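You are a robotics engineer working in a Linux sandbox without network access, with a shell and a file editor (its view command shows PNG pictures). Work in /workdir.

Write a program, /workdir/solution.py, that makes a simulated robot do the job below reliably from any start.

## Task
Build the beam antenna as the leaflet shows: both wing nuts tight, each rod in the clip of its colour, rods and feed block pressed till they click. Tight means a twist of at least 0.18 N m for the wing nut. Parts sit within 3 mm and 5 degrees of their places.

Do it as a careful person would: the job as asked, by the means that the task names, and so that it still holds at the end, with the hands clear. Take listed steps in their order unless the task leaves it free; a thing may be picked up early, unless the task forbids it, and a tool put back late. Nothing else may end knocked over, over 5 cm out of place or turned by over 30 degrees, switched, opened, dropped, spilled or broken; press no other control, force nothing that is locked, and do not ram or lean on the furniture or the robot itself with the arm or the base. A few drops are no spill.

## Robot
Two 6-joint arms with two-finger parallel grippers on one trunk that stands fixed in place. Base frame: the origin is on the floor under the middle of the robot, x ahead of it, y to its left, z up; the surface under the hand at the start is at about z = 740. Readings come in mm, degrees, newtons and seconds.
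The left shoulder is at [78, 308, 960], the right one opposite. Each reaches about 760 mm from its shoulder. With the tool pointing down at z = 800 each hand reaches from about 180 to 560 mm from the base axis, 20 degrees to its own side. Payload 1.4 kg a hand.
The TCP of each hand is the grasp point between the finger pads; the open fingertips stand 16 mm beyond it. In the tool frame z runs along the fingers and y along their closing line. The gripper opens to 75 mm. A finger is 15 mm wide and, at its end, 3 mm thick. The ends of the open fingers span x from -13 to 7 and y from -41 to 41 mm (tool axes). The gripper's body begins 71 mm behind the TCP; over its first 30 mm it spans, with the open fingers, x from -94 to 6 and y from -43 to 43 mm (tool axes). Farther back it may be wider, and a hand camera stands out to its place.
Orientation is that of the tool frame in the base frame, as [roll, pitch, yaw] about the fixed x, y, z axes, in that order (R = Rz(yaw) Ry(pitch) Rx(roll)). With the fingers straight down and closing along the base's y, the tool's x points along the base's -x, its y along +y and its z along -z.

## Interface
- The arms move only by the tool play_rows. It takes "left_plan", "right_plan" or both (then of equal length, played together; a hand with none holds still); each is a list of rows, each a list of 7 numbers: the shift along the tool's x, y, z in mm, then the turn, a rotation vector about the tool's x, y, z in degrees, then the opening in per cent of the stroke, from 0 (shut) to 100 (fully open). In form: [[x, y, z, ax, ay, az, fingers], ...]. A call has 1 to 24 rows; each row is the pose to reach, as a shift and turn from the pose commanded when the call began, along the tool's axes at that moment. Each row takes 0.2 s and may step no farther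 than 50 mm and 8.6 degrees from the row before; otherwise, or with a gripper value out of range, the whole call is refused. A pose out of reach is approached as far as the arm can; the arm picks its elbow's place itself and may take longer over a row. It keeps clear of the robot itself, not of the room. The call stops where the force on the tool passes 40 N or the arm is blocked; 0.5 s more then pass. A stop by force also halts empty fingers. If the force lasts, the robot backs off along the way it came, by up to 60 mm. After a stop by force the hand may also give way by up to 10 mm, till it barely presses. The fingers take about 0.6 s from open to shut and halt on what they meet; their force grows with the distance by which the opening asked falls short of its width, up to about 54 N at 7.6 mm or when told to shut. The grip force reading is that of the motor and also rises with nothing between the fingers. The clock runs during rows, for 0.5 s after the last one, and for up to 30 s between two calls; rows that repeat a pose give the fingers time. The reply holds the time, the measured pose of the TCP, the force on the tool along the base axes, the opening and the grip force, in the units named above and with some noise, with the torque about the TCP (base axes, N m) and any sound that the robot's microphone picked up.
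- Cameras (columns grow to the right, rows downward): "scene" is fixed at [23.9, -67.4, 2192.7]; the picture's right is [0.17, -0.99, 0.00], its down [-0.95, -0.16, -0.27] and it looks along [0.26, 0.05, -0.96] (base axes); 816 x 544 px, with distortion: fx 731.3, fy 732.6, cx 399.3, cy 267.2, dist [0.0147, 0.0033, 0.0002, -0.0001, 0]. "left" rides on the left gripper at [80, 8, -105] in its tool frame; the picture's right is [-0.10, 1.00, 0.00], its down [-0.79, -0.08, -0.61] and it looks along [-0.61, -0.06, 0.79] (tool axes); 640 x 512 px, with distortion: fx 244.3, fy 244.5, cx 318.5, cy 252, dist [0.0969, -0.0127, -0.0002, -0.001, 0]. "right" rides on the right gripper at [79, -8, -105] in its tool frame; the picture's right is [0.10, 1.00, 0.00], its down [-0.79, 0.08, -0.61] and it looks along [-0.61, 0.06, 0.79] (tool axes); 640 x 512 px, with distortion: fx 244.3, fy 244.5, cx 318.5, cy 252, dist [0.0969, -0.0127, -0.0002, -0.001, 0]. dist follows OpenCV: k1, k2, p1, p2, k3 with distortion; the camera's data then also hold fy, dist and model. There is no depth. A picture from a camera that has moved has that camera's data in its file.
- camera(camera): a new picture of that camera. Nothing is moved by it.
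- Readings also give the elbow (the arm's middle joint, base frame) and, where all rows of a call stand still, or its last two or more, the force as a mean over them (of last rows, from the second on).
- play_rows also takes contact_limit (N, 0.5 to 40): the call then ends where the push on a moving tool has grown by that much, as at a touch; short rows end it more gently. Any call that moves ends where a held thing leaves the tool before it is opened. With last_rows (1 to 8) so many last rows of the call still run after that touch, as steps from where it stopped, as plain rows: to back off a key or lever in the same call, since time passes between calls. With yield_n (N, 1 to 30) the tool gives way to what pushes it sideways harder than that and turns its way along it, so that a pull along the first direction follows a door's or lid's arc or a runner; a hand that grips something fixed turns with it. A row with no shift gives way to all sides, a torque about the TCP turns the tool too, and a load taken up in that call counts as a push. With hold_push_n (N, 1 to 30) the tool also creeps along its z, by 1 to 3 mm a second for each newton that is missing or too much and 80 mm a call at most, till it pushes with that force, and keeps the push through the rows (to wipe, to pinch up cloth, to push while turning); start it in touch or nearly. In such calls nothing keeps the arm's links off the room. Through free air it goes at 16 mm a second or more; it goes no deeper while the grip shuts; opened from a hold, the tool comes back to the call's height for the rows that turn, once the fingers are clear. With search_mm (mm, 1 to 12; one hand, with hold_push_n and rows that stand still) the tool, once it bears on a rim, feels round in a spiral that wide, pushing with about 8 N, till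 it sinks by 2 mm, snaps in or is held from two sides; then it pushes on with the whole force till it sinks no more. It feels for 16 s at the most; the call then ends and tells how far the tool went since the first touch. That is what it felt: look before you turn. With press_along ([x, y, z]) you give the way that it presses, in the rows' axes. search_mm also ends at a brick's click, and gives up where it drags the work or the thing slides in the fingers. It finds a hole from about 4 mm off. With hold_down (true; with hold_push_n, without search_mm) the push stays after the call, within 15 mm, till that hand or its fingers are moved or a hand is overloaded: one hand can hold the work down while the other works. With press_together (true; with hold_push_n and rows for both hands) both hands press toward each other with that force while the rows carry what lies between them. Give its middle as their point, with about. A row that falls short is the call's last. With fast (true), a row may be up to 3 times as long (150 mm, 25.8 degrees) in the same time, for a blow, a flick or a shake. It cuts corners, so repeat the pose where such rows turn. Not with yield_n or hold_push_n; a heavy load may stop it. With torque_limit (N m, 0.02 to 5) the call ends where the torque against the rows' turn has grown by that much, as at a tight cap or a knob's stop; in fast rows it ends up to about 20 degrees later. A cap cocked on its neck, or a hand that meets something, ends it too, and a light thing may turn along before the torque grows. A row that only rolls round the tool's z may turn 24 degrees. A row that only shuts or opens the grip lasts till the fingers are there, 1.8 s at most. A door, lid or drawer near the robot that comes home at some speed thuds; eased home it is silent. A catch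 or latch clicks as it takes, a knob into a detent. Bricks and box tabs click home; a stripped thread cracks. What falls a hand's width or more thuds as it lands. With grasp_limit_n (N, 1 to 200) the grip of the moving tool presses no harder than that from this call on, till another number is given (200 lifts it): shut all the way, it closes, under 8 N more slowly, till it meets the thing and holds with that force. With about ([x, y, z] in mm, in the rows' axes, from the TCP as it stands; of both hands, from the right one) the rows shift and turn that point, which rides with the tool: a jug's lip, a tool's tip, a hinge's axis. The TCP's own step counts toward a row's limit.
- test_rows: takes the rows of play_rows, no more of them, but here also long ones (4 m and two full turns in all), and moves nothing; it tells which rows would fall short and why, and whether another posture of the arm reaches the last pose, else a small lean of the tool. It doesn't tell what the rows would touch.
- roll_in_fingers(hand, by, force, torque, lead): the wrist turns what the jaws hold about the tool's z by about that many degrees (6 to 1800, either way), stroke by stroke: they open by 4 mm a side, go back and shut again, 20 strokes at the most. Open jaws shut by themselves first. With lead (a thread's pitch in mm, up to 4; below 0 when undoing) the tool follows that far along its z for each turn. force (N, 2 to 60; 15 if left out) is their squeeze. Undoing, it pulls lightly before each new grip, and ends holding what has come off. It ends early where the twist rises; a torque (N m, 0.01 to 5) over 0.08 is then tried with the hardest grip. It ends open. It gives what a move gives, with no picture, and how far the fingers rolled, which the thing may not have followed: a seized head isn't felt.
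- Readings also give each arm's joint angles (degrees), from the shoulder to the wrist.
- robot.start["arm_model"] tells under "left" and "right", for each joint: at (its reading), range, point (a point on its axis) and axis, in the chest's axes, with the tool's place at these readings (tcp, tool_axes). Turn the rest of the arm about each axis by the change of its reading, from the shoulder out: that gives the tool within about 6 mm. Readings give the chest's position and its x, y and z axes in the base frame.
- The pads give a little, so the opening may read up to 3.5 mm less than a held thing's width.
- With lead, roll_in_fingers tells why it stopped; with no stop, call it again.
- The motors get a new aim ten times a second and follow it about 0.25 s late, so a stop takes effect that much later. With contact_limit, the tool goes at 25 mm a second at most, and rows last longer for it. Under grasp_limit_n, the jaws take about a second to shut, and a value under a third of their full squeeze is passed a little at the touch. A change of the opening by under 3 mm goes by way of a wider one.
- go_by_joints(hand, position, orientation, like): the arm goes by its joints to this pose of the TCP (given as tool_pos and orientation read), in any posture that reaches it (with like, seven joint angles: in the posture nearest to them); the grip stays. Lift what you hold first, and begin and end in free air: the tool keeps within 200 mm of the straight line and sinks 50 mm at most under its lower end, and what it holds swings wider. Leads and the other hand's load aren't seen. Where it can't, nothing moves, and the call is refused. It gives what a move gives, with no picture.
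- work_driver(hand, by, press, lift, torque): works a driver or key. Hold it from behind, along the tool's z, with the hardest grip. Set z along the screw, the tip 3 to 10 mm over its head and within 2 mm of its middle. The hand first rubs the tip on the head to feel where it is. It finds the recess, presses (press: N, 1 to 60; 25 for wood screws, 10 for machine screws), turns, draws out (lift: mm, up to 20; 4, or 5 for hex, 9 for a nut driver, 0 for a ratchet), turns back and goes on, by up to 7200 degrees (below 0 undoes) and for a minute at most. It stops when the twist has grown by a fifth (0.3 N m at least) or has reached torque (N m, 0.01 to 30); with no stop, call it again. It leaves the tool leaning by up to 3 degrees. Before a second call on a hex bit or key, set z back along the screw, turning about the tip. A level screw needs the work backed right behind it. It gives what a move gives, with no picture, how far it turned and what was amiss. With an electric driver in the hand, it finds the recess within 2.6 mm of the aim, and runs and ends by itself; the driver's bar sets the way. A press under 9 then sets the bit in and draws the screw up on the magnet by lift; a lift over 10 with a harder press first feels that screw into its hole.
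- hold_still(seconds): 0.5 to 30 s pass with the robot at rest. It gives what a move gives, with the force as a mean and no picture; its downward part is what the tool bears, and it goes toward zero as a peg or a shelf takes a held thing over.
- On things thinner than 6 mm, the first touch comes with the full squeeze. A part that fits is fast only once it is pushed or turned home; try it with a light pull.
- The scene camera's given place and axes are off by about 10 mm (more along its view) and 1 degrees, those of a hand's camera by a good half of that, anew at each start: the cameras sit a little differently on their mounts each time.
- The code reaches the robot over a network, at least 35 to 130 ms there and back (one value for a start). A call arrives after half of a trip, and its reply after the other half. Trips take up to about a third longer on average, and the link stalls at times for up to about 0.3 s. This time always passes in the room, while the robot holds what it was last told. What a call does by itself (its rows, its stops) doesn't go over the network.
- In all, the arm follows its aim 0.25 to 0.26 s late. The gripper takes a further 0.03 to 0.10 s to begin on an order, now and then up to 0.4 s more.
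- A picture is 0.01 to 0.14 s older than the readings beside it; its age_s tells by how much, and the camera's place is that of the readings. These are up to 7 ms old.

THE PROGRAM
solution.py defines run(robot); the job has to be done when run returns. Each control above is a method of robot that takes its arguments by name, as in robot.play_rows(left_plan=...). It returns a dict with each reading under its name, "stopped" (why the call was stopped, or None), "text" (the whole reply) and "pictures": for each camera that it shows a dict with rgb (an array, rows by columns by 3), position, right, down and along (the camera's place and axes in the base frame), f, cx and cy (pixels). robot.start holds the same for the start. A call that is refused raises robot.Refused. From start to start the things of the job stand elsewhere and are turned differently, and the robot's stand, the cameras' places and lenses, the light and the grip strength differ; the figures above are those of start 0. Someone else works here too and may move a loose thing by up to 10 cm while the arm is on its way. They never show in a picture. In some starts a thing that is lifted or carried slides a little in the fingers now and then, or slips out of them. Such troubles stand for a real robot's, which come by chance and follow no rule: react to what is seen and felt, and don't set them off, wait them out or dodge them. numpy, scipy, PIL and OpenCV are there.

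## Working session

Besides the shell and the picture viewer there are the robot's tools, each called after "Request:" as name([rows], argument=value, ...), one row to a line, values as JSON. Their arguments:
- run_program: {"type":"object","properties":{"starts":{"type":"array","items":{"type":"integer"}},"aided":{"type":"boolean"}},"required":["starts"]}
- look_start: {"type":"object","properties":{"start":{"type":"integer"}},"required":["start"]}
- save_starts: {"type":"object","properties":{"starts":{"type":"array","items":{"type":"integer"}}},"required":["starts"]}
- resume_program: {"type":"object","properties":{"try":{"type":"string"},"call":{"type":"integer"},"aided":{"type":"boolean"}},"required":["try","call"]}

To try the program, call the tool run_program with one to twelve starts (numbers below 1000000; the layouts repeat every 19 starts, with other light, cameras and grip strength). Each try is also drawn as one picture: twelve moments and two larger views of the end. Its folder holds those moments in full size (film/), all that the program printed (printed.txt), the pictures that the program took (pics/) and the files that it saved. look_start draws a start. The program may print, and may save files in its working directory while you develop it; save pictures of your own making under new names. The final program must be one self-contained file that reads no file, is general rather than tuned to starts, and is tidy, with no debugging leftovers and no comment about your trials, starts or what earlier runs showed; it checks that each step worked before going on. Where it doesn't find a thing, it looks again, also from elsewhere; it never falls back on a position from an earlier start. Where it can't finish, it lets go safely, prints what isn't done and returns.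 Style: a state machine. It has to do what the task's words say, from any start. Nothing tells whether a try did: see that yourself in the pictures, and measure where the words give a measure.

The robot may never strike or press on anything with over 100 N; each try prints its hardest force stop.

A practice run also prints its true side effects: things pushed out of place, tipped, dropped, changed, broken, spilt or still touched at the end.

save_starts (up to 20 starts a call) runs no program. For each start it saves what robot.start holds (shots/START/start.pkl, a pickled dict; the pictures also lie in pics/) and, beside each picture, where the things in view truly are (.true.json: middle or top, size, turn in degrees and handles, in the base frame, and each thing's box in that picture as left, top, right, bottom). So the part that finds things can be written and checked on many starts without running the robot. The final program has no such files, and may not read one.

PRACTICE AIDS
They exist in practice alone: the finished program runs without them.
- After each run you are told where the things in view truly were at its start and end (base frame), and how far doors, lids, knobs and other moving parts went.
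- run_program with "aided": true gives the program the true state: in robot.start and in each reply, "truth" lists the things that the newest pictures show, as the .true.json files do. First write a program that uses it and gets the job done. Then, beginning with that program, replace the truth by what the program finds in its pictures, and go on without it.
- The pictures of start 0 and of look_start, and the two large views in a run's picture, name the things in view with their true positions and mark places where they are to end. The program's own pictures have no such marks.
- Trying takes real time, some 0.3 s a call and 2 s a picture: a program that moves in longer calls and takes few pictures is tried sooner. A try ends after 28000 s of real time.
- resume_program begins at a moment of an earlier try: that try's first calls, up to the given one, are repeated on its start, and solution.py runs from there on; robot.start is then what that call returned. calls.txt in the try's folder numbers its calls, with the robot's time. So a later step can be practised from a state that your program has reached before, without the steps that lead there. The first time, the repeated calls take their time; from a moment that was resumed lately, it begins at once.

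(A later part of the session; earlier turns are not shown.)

Request:
run_program(starts=[93,96,89,78,81,83,86,88,92,91])

```text
start 93: the program ran to its end; ended at 1769 s after 1086 calls; force stops 0; side effects: none; picture: runs/035_start93/film.png
truly, at the start (base frame, mm): mast bracket middle [306.0, -137.0, 755.0], turned 103.0 degrees; black antenna rod middle [638.0, 261.0, 764.0], turned 88.0 degrees; white antenna rod middle [351.0, -385.0, 768.0], turned 145.0 degrees; brown antenna rod middle [603.0, 33.0, 764.0], turned 162.0 degrees; red antenna rod middle [607.0, -254.0, 764.0], turned 5.0 degrees; orange antenna rod middle [345.0, 164.0, 764.0], turned -142.0 degrees; yellow antenna rod middle [465.0, -549.0, 764.0], turned 6.0 degrees; green antenna rod middle [610.0, 156.0, 764.0], turned -84.0 degrees; blue antenna rod middle [684.0, -488.0, 752.0], turned -40.0 degrees; purple feed block middle [456.0, -38.0, 767.0], turned 120.0 degrees; wing nut middle [441.0, 16.0, 762.0], turned 167.0 degrees; wing nut middle [412.0, -89.0, 762.0], turned 111.0 degrees; teal t-shirt middle [429.0, 485.0, 778.0], its own corners (two of the hem, then the upper outer ends) [[438.0, 607.0, 746.0], [419.0, 459.0, 745.0], [486.0, 479.0, 745.0], [453.0, 523.0, 750.0]], the middle of its top edge [455.0, 528.0, 770.0], 18% lying open; laundry basket middle [425.0, 490.0, 780.0], turned -90.0 degrees; antenna boom middle [510.0, -130.0, 782.0], turned -90.0 degrees; beam antenna work board middle [485.0, -130.0, 759.0], turned -90.0 degrees
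truly, at the end (base frame, mm): mast bracket middle [510.0, 60.0, 792.0], turned 90.0 degrees; black antenna rod middle [509.0, -13.0, 799.0], turned 90.0 degrees; white antenna rod middle [509.0, -65.0, 803.0], turned 90.0 degrees; brown antenna rod middle [509.0, -107.0, 799.0], turned 89.0 degrees; red antenna rod middle [509.0, -151.0, 799.0], turned 90.0 degrees; orange antenna rod middle [509.0, -197.0, 799.0], turned 90.0 degrees; yellow antenna rod middle [509.0, -245.0, 799.0], turned 90.0 degrees; green antenna rod middle [509.0, -295.0, 799.0], turned 90.0 degrees; blue antenna rod middle [509.0, -347.0, 799.0], turned 90.0 degrees; purple feed block middle [509.0, -65.0, 828.0], turned -90.0 degrees; wing nut middle [510.0, 89.0, 801.0], turned -9.0 degrees; wing nut middle [509.0, 31.0, 801.0], turned 176.0 degrees; teal t-shirt middle [429.0, 485.0, 778.0], its own corners (two of the hem, then the upper outer ends) [[438.0, 607.0, 746.0], [419.0, 459.0, 745.0], [486.0, 479.0, 745.0], [453.0, 523.0, 750.0]], the middle of its top edge [455.0, 528.0, 770.0], 18% lying open; laundry basket middle [425.0, 490.0, 780.0], turned -90.0 degrees
The antenna is built.
cpu 198 MB 211 51:ADRIFT 74:ADRIFT 80:ADRIFT 84:ADRIFT 86:ADRIFT 86:T the left arm is held up

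start 96: the program ran to its end; ended at 657 s after 462 calls; force stops 0; side effects: antenna bracket is still touched; picture: runs/035_start96/film.png
truly, at the start (base frame, mm): mast bracket middle [425.0, 64.0, 758.0], turned -20.0 degrees; black antenna rod middle [500.0, 208.0, 768.0], turned 0.0 degrees; white antenna rod middle [421.0, -575.0, 757.0], turned 16.0 degrees; brown antenna rod middle [723.0, 187.0, 752.0], turned -15.0 degrees; red antenna rod middle [536.0, -489.0, 762.0], turned 22.0 degrees; orange antenna rod middle [395.0, 236.0, 764.0], turned -138.0 degrees; yellow antenna rod middle [495.0, -307.0, 764.0], turned 157.0 degrees; green antenna rod middle [570.0, 208.0, 768.0], turned 0.0 degrees; blue antenna rod middle [349.0, -503.0, 752.0], turned -170.0 degrees; purple feed block middle [665.0, -422.0, 767.0], turned -3.0 degrees; wing nut middle [345.0, 29.0, 750.0], turned -36.0 degrees; wing nut middle [405.0, -354.0, 762.0], turned -174.0 degrees; antenna boom middle [560.0, -130.0, 782.0], turned -90.0 degrees; beam antenna work board middle [535.0, -130.0, 759.0], turned -90.0 degrees
truly, at the end (base frame, mm): mast bracket middle [424.0, 98.0, 787.0], turned 17.0 degrees; black antenna rod middle [500.0, 208.0, 768.0], turned 0.0 degrees; white antenna rod middle [408.0, -578.0, 753.0], turned -22.0 degrees; brown antenna rod middle [392.0, -116.0, 764.0], turned -108.0 degrees; red antenna rod middle [536.0, -489.0, 762.0], turned 22.0 degrees; orange antenna rod middle [395.0, 236.0, 764.0], turned -138.0 degrees; yellow antenna rod middle [495.0, -307.0, 764.0], turned 157.0 degrees; green antenna rod middle [570.0, 208.0, 768.0], turned 0.0 degrees; blue antenna rod middle [349.0, -503.0, 752.0],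 turned -170.0 degrees; purple feed block middle [665.0, -422.0, 767.0], turned -3.0 degrees; wing nut middle [345.0, 29.0, 750.0], turned -36.0 degrees; wing nut middle [405.0, -354.0, 762.0], turned -174.0 degrees; beam antenna work board middle [535.0, -130.0, 759.0], turned -90.0 degrees; antenna boom middle [560.0, -130.0, 782.0], turned -90.0 degrees; teal t-shirt middle [479.0, 485.0, 778.0], its own corners (two of the hem, then the upper outer ends) [[488.0, 607.0, 746.0], [469.0, 459.0, 745.0], [536.0, 479.0, 745.0], [503.0, 523.0, 750.0]], the middle of its top edge [505.0, 527.0, 770.0], 18% lying open; laundry basket middle [475.0, 490.0, 780.0], turned -90.0 degrees
Not done: bracket, nut 1, nut 2, black, white, feed, brown, red, orange, yellow, green, blue. Last problem: the left arm is held up (step: let go and draw back).
cpu 125 MB 199 67:ADRIFT 69:ADRIFT 69:T the left arm is held up 70:ADRIFT 73:ADRIFT 75:ADRIFT

start 89: the program ran to its end; ended at 2093 s after 1358 calls; force stops 0; side effects: none; picture: runs/035_start89/film.png
truly, at the start (base frame, mm): mast bracket middle [377.0, 56.0, 758.0], turned -3.0 degrees; black antenna rod middle [343.0, 371.0, 752.0], turned 5.0 degrees; white antenna rod middle [400.0, -244.0, 768.0], turned -35.0 degrees; brown antenna rod middle [692.0, 319.0, 764.0], turned 93.0 degrees; red antenna rod middle [562.0, -338.0, 764.0], turned 13.0 degrees; orange antenna rod middle [411.0, 143.0, 764.0], turned 58.0 degrees; yellow antenna rod middle [633.0, -306.0, 764.0], turned 11.0 degrees; green antenna rod middle [528.0, 415.0, 764.0], turned -171.0 degrees; blue antenna rod middle [500.0, -268.0, 768.0], turned 0.0 degrees; purple feed block middle [469.0, -60.0, 767.0], turned -160.0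 degrees; wing nut middle [475.0, -13.0, 762.0], turned 173.0 degrees; wing nut middle [630.0, -92.0, 762.0], turned -98.0 degrees; antenna boom middle [560.0, 70.0, 782.0], turned -90.0 degrees; beam antenna work board middle [535.0, 70.0, 759.0], turned -90.0 degrees
truly, at the end (base frame, mm): mast bracket middle [560.0, 256.0, 792.0], turned 91.0 degrees; black antenna rod middle [560.0, 183.0, 799.0], turned -90.0 degrees; white antenna rod middle [560.0, 131.0, 803.0], turned 90.0 degrees; brown antenna rod middle [560.0, 89.0, 799.0], turned 90.0 degrees; red antenna rod middle [560.0, 45.0, 799.0], turned 90.0 degrees; orange antenna rod middle [559.0, -1.0, 799.0], turned 90.0 degrees; yellow antenna rod middle [559.0, -49.0, 799.0], turned -90.0 degrees; green antenna rod middle [559.0, -99.0, 799.0], turned -90.0 degrees; blue antenna rod middle [559.0, -151.0, 799.0], turned 90.0 degrees; purple feed block middle [560.0, 131.0, 828.0], turned 90.0 degrees; wing nut middle [560.0, 227.0, 801.0], turned -26.0 degrees; wing nut middle [560.0, 285.0, 801.0], turned -176.0 degrees; teal t-shirt middle [479.0, 685.0, 778.0], its own corners (two of the hem, then the upper outer ends) [[488.0, 807.0, 746.0], [469.0, 659.0, 745.0], [536.0, 679.0, 745.0], [503.0, 723.0, 750.0]], the middle of its top edge [505.0, 727.0, 770.0], 18% lying open; laundry basket middle [475.0, 690.0, 780.0], turned -90.0 degrees
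The antenna is built.
cpu 136 MB 187 23:ADRIFT 45:ADRIFT 49:ADRIFT 53:ADRIFT 55:ADRIFT 55:T the left arm is held up

start 78: the program ran to its end; ended at 627 s after 383 calls; force stops 0; side effects: antenna bracket is still touched; picture: runs/035_start78/film.png
truly, at the start (base frame, mm): mast bracket middle [430.0, -113.0, 758.0], turned -107.0 degrees; black antenna rod middle [450.0, 158.0, 768.0], turned 0.0 degrees; white antenna rod middle [329.0, -516.0, 768.0], turned 14.0 degrees; brown antenna rod middle [545.0, 150.0, 764.0], turned -6.0 degrees; red antenna rod middle [449.0, -585.0, 764.0], turned 164.0 degrees; orange antenna rod middle [697.0, 145.0, 750.0], turned 133.0 degrees; yellow antenna rod middle [637.0, -187.0, 764.0], turned 179.0 degrees; green antenna rod middle [330.0, 185.0, 764.0], turned 153.0 degrees; blue antenna rod middle [393.0, -375.0, 764.0], turned -88.0 degrees; purple feed block middle [558.0, -491.0, 762.0], turned 133.0 degrees; wing nut middle [559.0, -173.0, 762.0], turned -52.0 degrees; wing nut middle [514.0, -461.0, 762.0], turned 36.0 degrees; antenna boom middle [510.0, -180.0, 782.0], turned -90.0 degrees; beam antenna work board middle [485.0, -180.0, 759.0], turned -90.0 degrees
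truly, at the end (base frame, mm): mast bracket middle [369.0, -184.0, 760.0], turned -3.0 degrees; black antenna rod middle [450.0, 158.0, 768.0], turned 0.0 degrees; white antenna rod middle [329.0, -516.0, 768.0], turned 14.0 degrees; brown antenna rod middle [545.0, 150.0, 764.0], turned -6.0 degrees; red antenna rod middle [449.0, -585.0, 764.0], turned 164.0 degrees; orange antenna rod middle [354.0, 85.0, 762.0], turned -114.0 degrees; yellow antenna rod middle [637.0, -187.0, 764.0], turned 179.0 degrees; green antenna rod middle [330.0, 185.0, 764.0], turned 153.0 degrees; blue antenna rod middle [393.0, -375.0, 764.0], turned -88.0 degrees; purple feed block middle [558.0, -491.0, 762.0], turned -50.0 degrees; wing nut middle [559.0, -173.0, 762.0], turned -52.0 degrees; wing nut middle [514.0, -461.0, 762.0], turned 36.0 degrees; beam antenna work board middle [485.0, -180.0, 759.0], turned -90.0 degrees; antenna boom middle [510.0, -180.0, 782.0], turned -90.0 degrees; teal t-shirt middle [429.0, 435.0, 778.0], its own corners (two of the hem, then the upper outer ends) [[438.0, 557.0, 746.0], [419.0, 409.0, 745.0], [486.0, 429.0, 745.0], [453.0, 473.0, 750.0]], the middle of its top edge [455.0, 478.0, 770.0], 18% lying open; laundry basket middle [425.0, 440.0, 780.0], turned -90.0 degrees
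Not done: bracket, nut 1, nut 2, black, white, feed, brown, red, orange, yellow, green, blue. Last problem: the right arm is held up (step: let go and draw back).
cpu 107 MB 212 80:ADRIFT 83:ADRIFT 85:ADRIFT 87:ADRIFT 87:T the left arm is held up 88:ADRIFT

start 81: the program ran to its end; ended at 1174 s after 659 calls; force stops 0; side effects: none; picture: runs/035_start81/film.png
truly, at the start (base frame, mm): mast bracket middle [305.0, 102.0, 758.0], turned 139.0 degrees; black antenna rod middle [580.0, 237.0, 764.0], turned -180.0 degrees; white antenna rod middle [356.0, -390.0, 768.0], turned -174.0 degrees; brown antenna rod middle [516.0, 320.0, 764.0], turned -4.0 degrees; red antenna rod middle [453.0, -386.0, 764.0], turned -8.0 degrees; orange antenna rod middle [347.0, 267.0, 764.0], turned -71.0 degrees; yellow antenna rod middle [613.0, -256.0, 762.0], turned 114.0 degrees; green antenna rod middle [470.0, 358.0, 768.0], turned 0.0 degrees; blue antenna rod middle [273.0, -219.0, 764.0], turned 174.0 degrees; purple feed block middle [244.0, -347.0, 755.0], turned 133.0 degrees; wing nut middle [524.0, -124.0, 762.0], turned 13.0 degrees; wing nut middle [403.0, 96.0, 762.0], turned 151.0 degrees; antenna boom middle [460.0, 20.0, 782.0], turned -90.0 degrees; beam antenna work board middle [435.0, 20.0, 759.0], turned -90.0 degrees; teal t-shirt middle [379.0, 635.0, 778.0], its own corners (two of the hem, then the upper outer ends) [[388.0, 757.0, 746.0], [369.0, 609.0, 745.0], [436.0, 629.0, 745.0], [403.0, 673.0, 750.0]], the middle of its top edge [405.0, 678.0, 770.0], 18% lying open; laundry basket middle [375.0, 640.0, 780.0], turned -90.0 degrees
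truly, at the end (base frame, mm): mast bracket middle [462.0, 211.0, 792.0], turned -90.0 degrees; black antenna rod middle [461.0, 138.0, 799.0], turned 90.0 degrees; white antenna rod middle [461.0, 86.0, 803.0], turned -90.0 degrees; brown antenna rod middle [460.0, 44.0, 799.0], turned -90.0 degrees; red antenna rod middle [460.0, 0.0, 799.0], turned 90.0 degrees; orange antenna rod middle [460.0, -46.0, 799.0], turned -90.0 degrees; yellow antenna rod middle [460.0, -94.0, 799.0], turned -90.0 degrees; green antenna rod middle [460.0, -144.0, 799.0], turned 90.0 degrees; blue antenna rod middle [460.0, -196.0, 799.0], turned 90.0 degrees; purple feed block middle [461.0, 86.0, 828.0], turned 90.0 degrees; wing nut middle [461.0, 240.0, 801.0], turned -114.0 degrees; wing nut middle [461.0, 182.0, 801.0], turned 34.0 degrees; teal t-shirt middle [379.0, 635.0, 778.0], its own corners (two of the hem, then the upper outer ends) [[388.0, 757.0, 746.0], [369.0, 609.0, 745.0], [436.0, 629.0, 745.0], [403.0, 673.0, 750.0]], the middle of its top edge [405.0, 678.0, 770.0], 18% lying open; laundry basket middle [375.0, 640.0, 780.0], turned -90.0 degrees; folded teal t-shirt middle [638.0, 569.0, 771.0], turned -89.0 degrees
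The antenna is built.
cpu 87 MB 197 50:ADRIFT 527:L yellow 532:ADRIFT

start 83: the program ran to its end; ended at 1226 s after 682 calls; force stops 0; side effects: none; picture: runs/035_start83/film.png
truly, at the start (base frame, mm): mast bracket middle [375.0, 170.0, 758.0], turned 25.0 degrees; black antenna rod middle [406.0, 340.0, 762.0], turned -149.0 degrees; white antenna rod middle [272.0, -197.0, 768.0], turned 173.0 degrees; brown antenna rod middle [579.0, 302.0, 762.0], turned 162.0 degrees; red antenna rod middle [516.0, -293.0, 764.0], turned 88.0 degrees; orange antenna rod middle [275.0, 240.0, 764.0], turned 168.0 degrees; yellow antenna rod middle [596.0, -398.0, 764.0], turned 158.0 degrees; green antenna rod middle [470.0, 308.0, 768.0], turned 0.0 degrees; blue antenna rod middle [352.0, -445.0, 764.0], turned -22.0 degrees; purple feed block middle [580.0, -214.0, 767.0], turned -144.0 degrees; wing nut middle [329.0, 71.0, 762.0], turned -135.0 degrees; wing nut middle [412.0, -87.0, 762.0], turned 149.0 degrees; antenna boom middle [460.0, -30.0, 782.0], turned -90.0 degrees; beam antenna work board middle [435.0, -30.0, 759.0], turned -90.0 degrees
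truly, at the end (base frame, mm): mast bracket middle [461.0, 161.0, 792.0], turned 89.0 degrees; black antenna rod middle [461.0, 87.0, 799.0], turned -90.0 degrees; white antenna rod middle [461.0, 35.0, 803.0], turned 90.0 degrees; brown antenna rod middle [460.0, -7.0, 799.0], turned -90.0 degrees; red antenna rod middle [460.0, -51.0, 799.0], turned 90.0 degrees; orange antenna rod middle [460.0, -97.0, 799.0], turned 90.0 degrees; yellow antenna rod middle [460.0, -145.0, 799.0], turned -90.0 degrees; green antenna rod middle [460.0, -195.0, 799.0], turned 90.0 degrees; blue antenna rod middle [459.0, -247.0, 799.0], turned -90.0 degrees; purple feed block middle [461.0, 35.0, 828.0], turned -91.0 degrees; wing nut middle [461.0, 131.0, 801.0], turned -90.0 degrees; wing nut middle [461.0, 189.0, 801.0], turned 150.0 degrees; teal t-shirt middle [379.0, 585.0, 778.0], its own corners (two of the hem, then the upper outer ends) [[388.0, 707.0, 746.0], [369.0, 559.0, 745.0], [436.0, 579.0, 745.0], [403.0, 623.0, 750.0]], the middle of its top edge [405.0, 628.0, 770.0], 18% lying open; laundry basket middle [375.0, 590.0, 780.0], turned -90.0 degrees; folded teal t-shirt middle [638.0, 519.0, 771.0], turned -89.0 degrees; folded teal t-shirt middle [635.0, 522.0, 750.0], turned -91.0 degrees
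The antenna is built.
cpu 114 MB 198 47:ADRIFT 506:L brown

start 86: the program ran to its end; ended at 1414 s after 813 calls; force stops 0; side effects: none; picture: runs/035_start86/film.png
truly, at the start (base frame, mm): mast bracket middle [371.0, -109.0, 758.0], turned 4.0 degrees; black antenna rod middle [552.0, 261.0, 764.0], turned 9.0 degrees; white antenna rod middle [639.0, -366.0, 750.0], turned -160.0 degrees; brown antenna rod middle [291.0, 365.0, 762.0], turned 21.0 degrees; red antenna rod middle [616.0, -243.0, 754.0], turned 84.0 degrees; orange antenna rod middle [346.0, 197.0, 764.0], turned -81.0 degrees; yellow antenna rod middle [241.0, -275.0, 750.0], turned -174.0 degrees; green antenna rod middle [459.0, 413.0, 764.0], turned 92.0 degrees; blue antenna rod middle [339.0, -214.0, 764.0], turned 156.0 degrees; purple feed block middle [503.0, -135.0, 767.0], turned -23.0 degrees; wing nut middle [249.0, 83.0, 745.0], turned 121.0 degrees; wing nut middle [515.0, -54.0, 762.0], turned -94.0 degrees; antenna boom middle [460.0, 20.0, 782.0], turned -90.0 degrees; beam antenna work board middle [435.0, 20.0, 759.0], turned -90.0 degrees
truly, at the end (base frame, mm): mast bracket middle [460.0, 211.0, 792.0], turned 89.0 degrees; black antenna rod middle [460.0, 138.0, 799.0], turned -90.0 degrees; white antenna rod middle [460.0, 86.0, 803.0], turned 90.0 degrees; brown antenna rod middle [460.0, 44.0, 799.0], turned 90.0 degrees; red antenna rod middle [460.0, 0.0, 799.0], turned 90.0 degrees; orange antenna rod middle [460.0, -46.0, 799.0], turned -90.0 degrees; yellow antenna rod middle [459.0, -94.0, 799.0], turned 90.0 degrees; green antenna rod middle [459.0, -144.0, 799.0], turned 90.0 degrees; blue antenna rod middle [459.0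, -196.0, 799.0], turned 90.0 degrees; purple feed block middle [460.0, 86.0, 828.0], turned -90.0 degrees; wing nut middle [461.0, 240.0, 801.0], turned -40.0 degrees; wing nut middle [460.0, 182.0, 801.0], turned 7.0 degrees; teal t-shirt middle [379.0, 636.0, 778.0], its own corners (two of the hem, then the upper outer ends) [[387.0, 757.0, 746.0], [368.0, 609.0, 745.0], [436.0, 630.0, 745.0], [403.0, 673.0, 750.0]], the middle of its top edge [405.0, 678.0, 770.0], 18% lying open; laundry basket middle [375.0, 640.0, 780.0], turned -90.0 degrees; folded teal t-shirt middle [638.0, 569.0, 771.0], turned -89.0 degrees
The antenna is built.
cpu 133 MB 203 9:ADRIFT 62:L nut 1 101:ADRIFT 104:ADRIFT 106:ADRIFT 110:ADRIFT

start 88: the program ran to its end; ended at 1008 s after 656 calls; force stops 0; side effects: none; picture: runs/035_start88/film.png
truly, at the start (base frame, mm): mast bracket middle [387.0, -315.0, 758.0], turned 4.0 degrees; black antenna rod middle [629.0, 71.0, 764.0], turned 3.0 degrees; white antenna rod middle [352.0, -441.0, 768.0], turned -135.0 degrees; brown antenna rod middle [564.0, 156.0, 764.0], turned 1.0 degrees; red antenna rod middle [642.0, -507.0, 764.0], turned 100.0 degrees; orange antenna rod middle [342.0, 198.0, 764.0], turned 150.0 degrees; yellow antenna rod middle [611.0, -407.0, 764.0], turned -58.0 degrees; green antenna rod middle [424.0, 223.0, 764.0], turned -178.0 degrees; blue antenna rod middle [450.0, -468.0, 768.0], turned 0.0 degrees; purple feed block middle [356.0, -546.0, 767.0], turned 75.0 degrees; wing nut middle [422.0, -63.0, 762.0], turned 125.0 degrees; wing nut middle [554.0, 1.0, 762.0], turned 172.0 degrees; teal t-shirt middle [429.0, 486.0, 778.0], its own corners (two of the hem, then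 the upper outer ends) [[437.0, 607.0, 746.0], [418.0, 459.0, 745.0], [486.0, 480.0, 745.0], [453.0, 523.0, 750.0]], the middle of its top edge [455.0, 528.0, 770.0], 18% lying open; laundry basket middle [425.0, 490.0, 780.0], turned -90.0 degrees; antenna boom middle [510.0, -130.0, 782.0], turned -90.0 degrees; beam antenna work board middle [485.0, -130.0, 759.0], turned -90.0 degrees
truly, at the end (base frame, mm): mast bracket middle [441.0, 91.0, 758.0], turned -124.0 degrees; black antenna rod middle [629.0, 71.0, 764.0], turned 2.0 degrees; white antenna rod middle [352.0, -441.0, 768.0], turned -136.0 degrees; brown antenna rod middle [564.0, 156.0, 764.0], turned 1.0 degrees; red antenna rod middle [642.0, -507.0, 764.0], turned 100.0 degrees; orange antenna rod middle [342.0, 198.0, 764.0], turned 150.0 degrees; yellow antenna rod middle [611.0, -407.0, 764.0], turned -58.0 degrees; green antenna rod middle [424.0, 223.0, 764.0], turned -178.0 degrees; blue antenna rod middle [450.0, -468.0, 768.0], turned 0.0 degrees; purple feed block middle [356.0, -546.0, 767.0], turned 75.0 degrees; wing nut middle [422.0, -63.0, 762.0], turned 125.0 degrees; wing nut middle [352.0, 75.0, 762.0], turned 81.0 degrees; teal t-shirt middle [429.0, 486.0, 778.0], its own corners (two of the hem, then the upper outer ends) [[437.0, 607.0, 746.0], [418.0, 459.0, 745.0], [486.0, 480.0, 745.0], [453.0, 523.0, 750.0]], the middle of its top edge [455.0, 528.0, 770.0], 18% lying open; laundry basket middle [425.0, 490.0, 780.0], turned -90.0 degrees
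Not done: bracket, nut 1, nut 2, black, white, feed, brown, red, orange, yellow, green, blue. Last problem: the bracket could not be brought to its place.
cpu 164 MB 201 73:ADRIFT 75:ADRIFT 75:T the right arm is held up 76:ADRIFT 79:ADRIFT 81:ADRIFT

start 92: the program ran to its end; ended at 733 s after 519 calls; force stops 0; side effects: antenna bracket is still touched; picture: runs/035_start92/film.png
truly, at the start (base frame, mm): mast bracket middle [381.0, -186.0, 758.0], turned 161.0 degrees; black antenna rod middle [500.0, 208.0, 768.0], turned 0.0 degrees; white antenna rod middle [448.0, -372.0, 768.0], turned 90.0 degrees; brown antenna rod middle [726.0, 190.0, 752.0], turned 3.0 degrees; red antenna rod middle [570.0, -468.0, 768.0], turned 0.0 degrees; orange antenna rod middle [487.0, 1.0, 764.0], turned 165.0 degrees; yellow antenna rod middle [392.0, -465.0, 764.0], turned 22.0 degrees; green antenna rod middle [570.0, 208.0, 768.0], turned 0.0 degrees; blue antenna rod middle [532.0, -469.0, 764.0], turned 1.0 degrees; purple feed block middle [461.0, -431.0, 767.0], turned -38.0 degrees; wing nut middle [513.0, -326.0, 762.0], turned 65.0 degrees; wing nut middle [645.0, -48.0, 762.0], turned 164.0 degrees; teal t-shirt middle [479.0, 485.0, 778.0], its own corners (two of the hem, then the upper outer ends) [[488.0, 607.0, 746.0], [469.0, 459.0, 745.0], [536.0, 479.0, 745.0], [503.0, 523.0, 750.0]], the middle of its top edge [505.0, 527.0, 770.0], 18% lying open; laundry basket middle [475.0, 490.0, 780.0], turned -90.0 degrees; antenna boom middle [560.0, -130.0, 782.0], turned -90.0 degrees; beam antenna work board middle [535.0, -130.0, 759.0], turned -90.0 degrees
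truly, at the end (base frame, mm): mast bracket middle [374.0, 180.0, 760.0], turned -76.0 degrees; black antenna rod middle [500.0, 208.0, 768.0], turned 0.0 degrees; white antenna rod middle [448.0, -372.0, 768.0], turned 90.0 degrees; brown antenna rod middle [388.0, -75.0, 764.0], turned -54.0 degrees; red antenna rod middle [570.0, -468.0, 768.0], turned 0.0 degrees; orange antenna rod middle [487.0, 1.0, 764.0], turned 165.0 degrees; yellow antenna rod middle [392.0, -465.0, 764.0], turned 22.0 degrees; green antenna rod middle [570.0, 208.0, 768.0], turned 0.0 degrees; blue antenna rod middle [532.0, -469.0, 764.0], turned 1.0 degrees; purple feed block middle [461.0, -431.0, 767.0], turned -38.0 degrees; wing nut middle [513.0, -326.0, 762.0], turned 65.0 degrees; wing nut middle [488.0, 74.0, 757.0], turned 141.0 degrees; teal t-shirt middle [479.0, 485.0, 778.0], its own corners (two of the hem, then the upper outer ends) [[488.0, 607.0, 746.0], [469.0, 459.0, 745.0], [536.0, 479.0, 745.0], [503.0, 523.0, 750.0]], the middle of its top edge [505.0, 527.0, 770.0], 18% lying open; laundry basket middle [475.0, 490.0, 780.0], turned -90.0 degrees; beam antenna work board middle [535.0, -130.0, 759.0], turned -90.0 degrees; antenna boom middle [560.0, -130.0, 782.0], turned -90.0 degrees
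Not done: bracket, nut 1, nut 2, black, white, feed, brown, red, orange, yellow, green, blue. Last problem: the left arm is held up (step: let go and draw back).
cpu 124 MB 197 105:ADRIFT 108:ADRIFT 110:ADRIFT 112:ADRIFT 112:T the left arm is held up 113:ADRIFT

start 91: the program ran to its end; ended at 1524 s after 904 calls; force stops 0; side effects: none; picture: runs/035_start91/film.png
truly, at the start (base frame, mm): mast bracket middle [304.0, -179.0, 753.0], turned -90.0 degrees; black antenna rod middle [408.0, 255.0, 764.0], turned -96.0 degrees; white antenna rod middle [429.0, -424.0, 768.0], turned 65.0 degrees; brown antenna rod middle [646.0, 270.0, 764.0], turned -19.0 degrees; red antenna rod middle [568.0, -196.0, 764.0], turned -18.0 degrees; orange antenna rod middle [549.0, 229.0, 764.0], turned -179.0 degrees; yellow antenna rod middle [578.0, -407.0, 763.0], turned 153.0 degrees; green antenna rod middle [398.0, 144.0, 762.0], turned 103.0 degrees; blue antenna rod middle [448.0, -270.0, 764.0], turned 166.0 degrees; purple feed block middle [461.0, -162.0, 767.0], turned -150.0 degrees; wing nut middle [578.0, 27.0, 762.0], turned 8.0 degrees; wing nut middle [292.0, 165.0, 746.0], turned -70.0 degrees; teal t-shirt middle [429.0, 585.0, 778.0], its own corners (two of the hem, then the upper outer ends) [[438.0, 707.0, 746.0], [419.0, 559.0, 745.0], [486.0, 579.0, 745.0], [453.0, 623.0, 750.0]], the middle of its top edge [455.0, 628.0, 770.0], 18% lying open; laundry basket middle [425.0, 590.0, 780.0], turned -90.0 degrees
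truly, at the end (base frame, mm): mast bracket middle [511.0, 162.0, 792.0], turned 90.0 degrees; black antenna rod middle [511.0, 88.0, 799.0], turned -90.0 degrees; white antenna rod middle [511.0, 36.0, 803.0], turned 90.0 degrees; brown antenna rod middle [510.0, -6.0, 799.0], turned -91.0 degrees; red antenna rod middle [510.0, -50.0, 799.0], turned -90.0 degrees; orange antenna rod middle [510.0, -96.0, 799.0], turned -90.0 degrees; yellow antenna rod middle [510.0, -144.0, 799.0], turned -90.0 degrees; green antenna rod middle [509.0, -194.0, 799.0], turned -90.0 degrees; blue antenna rod middle [509.0, -246.0, 799.0], turned 90.0 degrees; purple feed block middle [511.0, 36.0, 828.0], turned -90.0 degrees; wing nut middle [511.0, 190.0, 801.0], turned -179.0 degrees; wing nut middle [511.0, 132.0, 801.0], turned 97.0 degrees; teal t-shirt middle [429.0, 585.0, 778.0], its own corners (two of the hem, then the upper outer ends) [[438.0, 707.0, 746.0], [419.0, 559.0, 745.0], [486.0, 579.0, 745.0], [453.0, 623.0, 750.0]], the middle of its top edge [455.0, 628.0, 770.0], 18% lying open; laundry basket middle [425.0, 590.0, 780.0], turned -90.0 degrees
The antenna is built.
cpu 128 MB 198 61:ADRIFT 63:ADRIFT 63:T the right arm is held up 64:ADRIFT 67:ADRIFT 69:ADRIFT
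```

```bash
cd /workdir; for s in 93 96 89 78 81 83 86 88 92 91; do echo "== $s $(grep -c ADRIFT runs/035_start$s/log.txt) adrift, $(grep -c TROUBLE runs/035_start$s/log.txt) troubles"; grep ADRIFT runs/035_start$s/log.txt | head -8 | cut -c1-130; done
```

```text
== 93 100 adrift, 20 troubles
[51 154.9]    ADRIFT [ 1.16 -0.12  6.4  -0.1  -0.6  -0.1 ] [0.9 0.8 0.7]
[74 191.5]    ADRIFT [ 1.12 -3.72  6.23 -1.07 -0.45  0.05] [-0.3 -0.1 -3. ]
[80 201.7]    ADRIFT [ 4.52  0.14  5.65 -0.23 -1.11 -0.02] [ 0.3 -0.2 -1. ]
[84 205.3]    ADRIFT [ 4.15 -1.51  9.28 -0.54 -1.32 -0.16] [ 1.1 -0.5 -1.4]
[86 207.9]    ADRIFT [ 4.15 -2.21  8.88 -0.64 -1.41 -0.09] [ 0.3 -0.5 -2. ]
[87 209.8]    ADRIFT [ 3.38 -1.34  6.38 -0.42 -0.97  0.07] [-0.5  0.4 -1.7]
[92 215.0]    ADRIFT [ 4.82 -1.4   6.51 -0.77 -1.44  0.22] [-0.7  1.   0.6]
[96 218.6]    ADRIFT [ 3.89 -1.76  8.67 -0.8  -1.55 -0.01] [-0.9 -0.3 -1.9]
== 96 128 adrift, 32 troubles
[67 152.2]    ADRIFT [ 4.78 -1.54  7.62 -0.59 -1.26  0.06] [-1.6  1.4 -1.1]
[69 154.8]    ADRIFT [ 3.88 -1.54  6.52 -0.59 -1.16  0.06] [ 0.4 -0.8 -2.1]
[70 156.6]    ADRIFT [ 5.25 -1.36 10.01 -0.52 -1.42  0.21] [-0.9 -0.6 -1.6]
[73 159.6]    ADRIFT [ 5.77 -2.07  7.93 -0.68 -1.75  0.09] [ 0.1 -0.3 -0.1]
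[75 162.2]    ADRIFT [ 3.77 -2.07  6.63 -0.52 -1.24 -0.01] [ 0.6 -0.1 -2.3]
[76 164.0]    ADRIFT [ 5.29 -3.1  10.   -0.98 -1.62  0.16] [ 0.1  1.1 -2.4]
[79 170.4]    ADRIFT [ 4.13 -3.64  5.6  -0.9  -0.86 -0.18] [ 0.  -0.2 -0.1]
[94 189.0]    ADRIFT [ 3.74 -2.06  4.37 -0.57 -0.99  0.07] [ 0.1  0.2 -2.5]
== 89 121 adrift, 20 troubles
[23 44.7]    ADRIFT [ 3.26  1.57  7.26  0.87 -0.9  -0.14] [-3.  -1.9 -0.7]
[45 103.7]    ADRIFT [ 5.34  0.14  6.28 -0.26 -1.28  0.32] [-2.5 -0.1 -1.9]
[49 108.3]    ADRIFT [ 4.34  0.13  6.52 -0.13 -1.29  0.08] [ 0.6  0.  -0.9]
[53 111.6]    ADRIFT [ 4.96 -0.36  8.01 -0.25 -1.75  0.16] [ 0.2 -0.9 -1.9]
[55 114.3]    ADRIFT [ 5.76  0.04  8.51 -0.05 -1.45 -0.09] [ 3.   0.1 -0.8]
[56 116.1]    ADRIFT [ 4.35 -0.19  7.76 -0.12 -1.29 -0.03] [-0.3  0.1 -1.9]
[59 119.2]    ADRIFT [ 3.74 -0.2   7.25 -0.13 -1.29  0.04] [ 1.7 -0.5 -1.9]
[61 121.9]    ADRIFT [ 4.24 -0.5   7.94 -0.22 -1.29  0.02] [ 2.1  0.5 -0.9]
== 78 110 adrift, 32 troubles
[80 192.4]    ADRIFT [ 4.63 -4.75  9.98 -1.27 -1.08  0.22] [ 0.1  0.8 -2.6]
[83 195.3]    ADRIFT [ 3.65 -4.98  8.42 -1.15 -1.17  0.05] [ 0.2  0.7 -2.2]
[85 198.8]    ADRIFT [ 3.76 -3.38  8.71 -0.86 -1.39 -0.3 ] [-1.1  0.5 -1.7]
[87 201.4]    ADRIFT [ 5.06 -1.98  8.21 -0.96 -1.28  0.36] [ 0.1 -0.2 -2.2]
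[88 203.2]    ADRIFT [ 4.47 -3.67  9.29 -0.74 -1.19  0.09] [-0.2  0.5 -2.2]
[91 206.3]    ADRIFT [ 6.36 -2.42 12.81 -0.77 -1.64  0.14] [ 0.7 -0.2 -1.5]
[93 209.0]    ADRIFT [ 3.96 -3.82  9.61 -0.77 -1.44  0.04] [ 0.8 -0.5 -2. ]
[94 210.8]    ADRIFT [ 5.32 -2.08 10.3  -0.86 -1.49  0.05] [-0.5  0.4 -1.2]
== 81 2 adrift, 0 troubles
[50 110.2]    ADRIFT [ 4.44 -1.62  6.2  -0.31 -1.12  0.04] [ 1.   0.  -0.7]
[532 980.2]    ADRIFT [ -2.91  -0.25 -11.83  -0.2    1.07  -0.18] [0.5 0.4 0.8]
== 83 1 adrift, 0 troubles
[47 116.3]    ADRIFT [ 0.95 -0.03  6.06 -0.35 -0.57  0.06] [-1.  -0.7 -1.2]
== 86 16 adrift, 1 troubles
[9 24.0]    ADRIFT [ 0.63  0.03  6.29 -0.53 -0.53  0.24] [ 1.4 -1.2  0. ]
[101 204.1]    ADRIFT [ 1.42 -4.57  7.1  -1.09 -0.5  -0.04] [ 0.5  0.3 -2. ]
[104 207.3]    ADRIFT [ 3.1  -3.87  8.36 -1.18 -0.67  0.05] [-0.1 -0.1 -2.5]
[106 212.3]    ADRIFT [ 5.12 -1.32  4.91 -0.18 -1.02 -0.09] [-1.   0.5 -0.9]
[110 217.2]    ADRIFT [ 4.79 -0.47  4.84 -0.38 -1.35  0.25] [ 0.8  0.7 -0.8]
[116 222.8]    ADRIFT [ 4.5  -1.93  5.44 -0.55 -1.36  0.16] [-0.6  0.7 -0.6]
[120 226.4]    ADRIFT [ 4.19 -0.45  5.32 -0.17 -1.34  0.08] [ 0.3 -0.2 -1.6]
[124 231.1]    ADRIFT [ 4.36 -0.89  6.23 -0.25 -1.25 -0.03] [-0.1 -0.4 -0.1]
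== 88 111 adrift, 26 troubles
[73 142.6]    ADRIFT [ 7.49  2.47  8.88  0.78 -1.95 -0.13] [-1.9 -1.1 -1. ]
[75 145.2]    ADRIFT [ 4.89  2.47  7.58  0.61 -1.55 -0.44] [ 0.1  0.3 -1.7]
[76 147.0]    ADRIFT [ 5.1   3.2  11.62  0.96 -1.7  -0.24] [-1.5 -0.3 -2.5]
[79 150.1]    ADRIFT [ 5.54  2.17  3.93  0.48 -1.5  -0.08] [ 0.7  0.  -2.2]
[81 152.7]    ADRIFT [ 4.94  3.17  4.33  0.64 -1.49 -0.17] [-1.1 -1.8 -1.4]
[82 154.5]    ADRIFT [ 5.53  2.95 12.02  1.02 -1.89 -0.14] [ 0.  -0.2 -1.5]
[85 159.3]    ADRIFT [ 6.19  4.47  8.64  0.75 -1.55 -0.23] [-0.1 -0.6 -1.8]
[105 191.0]    ADRIFT [ 3.72 -1.51  6.62 -0.59 -1.27 -0.01] [-2.3  1.3 -2.1]
== 92 115 adrift, 32 troubles
[105 208.8]    ADRIFT [ 4.1  -5.52 13.13 -1.34 -1.02  0.03] [-0.3  0.3 -2.4]
[108 211.8]    ADRIFT [ 3.38 -4.29 12.44 -1.18 -1.12 -0.08] [-0.9 -0.5 -1.6]
[110 217.3]    ADRIFT [ 6.1  -1.89  7.3  -0.67 -1.53  0.19] [ 0.4  0.2 -1.4]
[112 219.9]    ADRIFT [ 4.   -2.29  5.   -0.5  -1.34 -0.09] [-0.7 -0.3 -1.2]
[113 221.7]    ADRIFT [ 5.86 -1.84  9.99 -0.62 -1.89  0.23] [-0.7  0.1 -2.5]
[116 224.9]    ADRIFT [ 5.85 -3.14  8.56 -0.84 -1.8   0.09] [ 0.2 -0.1 -1.9]
[118 227.4]    ADRIFT [ 7.55 -3.94  9.66 -0.93 -2.09  0.13] [ 0.6 -0.9 -1.2]
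[119 229.2]    ADRIFT [ 5.88 -2.15 11.08 -0.81 -1.58  0.05] [-0.6  0.  -1.8]
== 91 33 adrift, 8 troubles
[61 127.2]    ADRIFT [ 3.64 -0.45  7.04 -0.62 -1.33  0.04] [-1.2 -1.3 -0.7]
[63 129.7]    ADRIFT [ 3.74 -0.85  5.03 -0.35 -1.4  -0.12] [-0.4 -1.  -1.5]
[64 131.5]    ADRIFT [ 2.03 -0.16  6.64 -0.06 -1.14  0.  ] [ 0.2  1.1 -1.7]
[67 134.7]    ADRIFT [ 3.05  0.19  7.55 -0.07 -1.6   0.25] [ 0.5  2.1 -2.3]
[69 137.2]    ADRIFT [ 3.65 -0.41  7.85 -0.01 -1.51 -0.15] [ 0.5  0.9 -2.8]
[70 139.0]    ADRIFT [ 3.33  0.94  6.34  0.19 -1.29 -0.09] [ 0.1 -0.1 -1.9]
[73 142.2]    ADRIFT [ 4.11  1.02  9.54 -0.07 -1.6   0.07] [-1.1 -1.  -2.1]
[75 144.7]    ADRIFT [ 2.91 -0.58  6.74 -0.26 -1.39 -0.17] [-1.2  0.8 -1.5]
```

```bash
cd /workdir; cat dev/lg; dev/lg 035_start96 50 90 | cut -c1-190
```

```text
#!/bin/bash
# lg RUN from to [keep looks]
awk -v a=$2 -v b=$3 '{n=substr($1,2)+0} n>=a&&n<=b' /workdir/runs/$1/log.txt | grep -v "${4:- look }" | sed -e 's/^\[\([0-9]*\) [0-9.]*\] */\1 /' -e 's/  */ /g' -e 's/\[ /[/g' -e 's/ cpu.*//' -e 's/\([0-9]\.[0-9]\)[0-9]\([] ]\)/\1\2/2g' | cut -c1-${W:-150}
50 follow brown 0.62 0.6 [-0.9 0.0 -0.1 0.1 0.1 -0.1] [-0.6 -0.2 -0.5 0.7 0.4 -0.5 ]
50 == CHOOSE
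50 plan bracket 0.37 left 18.5 30.5 False 30.0
50 == PICK bracket
50 lift out 1 [0. 0. 26.]
54 follow bracket 0.69 0.7 [0.1 0.2 0.0 -0.1 0.1 -0.2] [-0.1 0.4 0.1 -0.7 -0.0 0.2]
61 at grasp [0.38 -1.1 -0.5 -0.4 -0.2 -0.3] [0. 2.3 5. ]
63 grip 17.2 0.68 0.6 [0.4 -0.3 0.1 -0.0 0.3 -0.1] [0.0 -0.2 0.0 -0.2 0.4 -0.6]
63 == LIFT bracket
63 lift out 1 [0. 0. 26.]
64 == CARRY bracket
65 load 0.55 0.5 17.2 [-0.1 -0. 0.0 0.2 -0.0 0.1] [-0.5 0.0 0.5 0.3 -0.4 0.2]
65 destination -0.22 True [0.1 189.2 785.7 ]
65 lift out 1 [0. 0. 26.]
67 ADRIFT [4.78 -1.5 7.6 -0.5 -1.2 0.0] [-1.6 1.4 -1.1]
69 ADRIFT [3.88 -1.5 6.5 -0.5 -1.1 0.0] [0.4 -0.8 -2.1]
69 TROUBLE the left arm is held up
69 == RECOVER bracket
69 lift out 1 [0. 0. 26.]
70 ADRIFT [5.25 -1.3 10.0 -0.5 -1.4 0.2] [-0.9 -0.6 -1.6]
70 == CARRY bracket
71 load 0.65 0.6 17.2 [-0.0 0.0 -0.0 0.1 -0.0 0.0] [-0.2 0.0 0.1 0.2 -0.0 0.1]
71 destination 0.78 True [0.1 189.2 785.7 ]
73 ADRIFT [5.77 -2.0 7.9 -0.6 -1.7 0.0] [0.1 -0.3 -0.1]
75 ADRIFT [3.77 -2.0 6.6 -0.5 -1.2 -0.0] [0.6 -0.1 -2.3]
75 TROUBLE the left arm is held up
75 == RECOVER bracket
75 lift out 1 [0. 0. 26.]
76 ADRIFT [5.29 -3.1 10. -0.9 -1.6 0.1] [0.1 1.1 -2.4]
76 == CARRY bracket
77 load 0.66 0.6 17.2 [-0.0 0.0 -0.0 0.1 0. 0.0] [-0.0 0.0 -0.0 0.2 -0.0 0.0]
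77 destination 1.54 False [-124.7 225.1 752. ]
79 ADRIFT [4.13 -3.6 5.6 -0.9 -0.8 -0.1] [0. -0.2 -0.1]
81 == PUT_DOWN bracket
82 load 0.62 0.6 17.2 [-0.0 0.0 -0.0 0.2 -0.0 0.1] [0.0 0.0 -0.1 0.3 -0.0 0.2]
84 put [-5.22 1.8 0.2 0.4 1.4 0.2 ] [-2.4 0.8 3.1]
87 follow bracket 0.7 0.7 [-0.8 -0.02 0.0 -0.2 -0.0 1.2] [-0.9 -0.0 0.2 -0.7 -0.3 1.4]
87 == CHOOSE
87 plan bracket 0.37 left 18.5 30.5 False 30.25
87 == PICK bracket
89 follow bracket 0.68 0.7 [-0.0 0.0 0.0 -0.1 -0.0 0.0] [-0.0 0.1 0.1 -0.4 -0.2 0.1]
```

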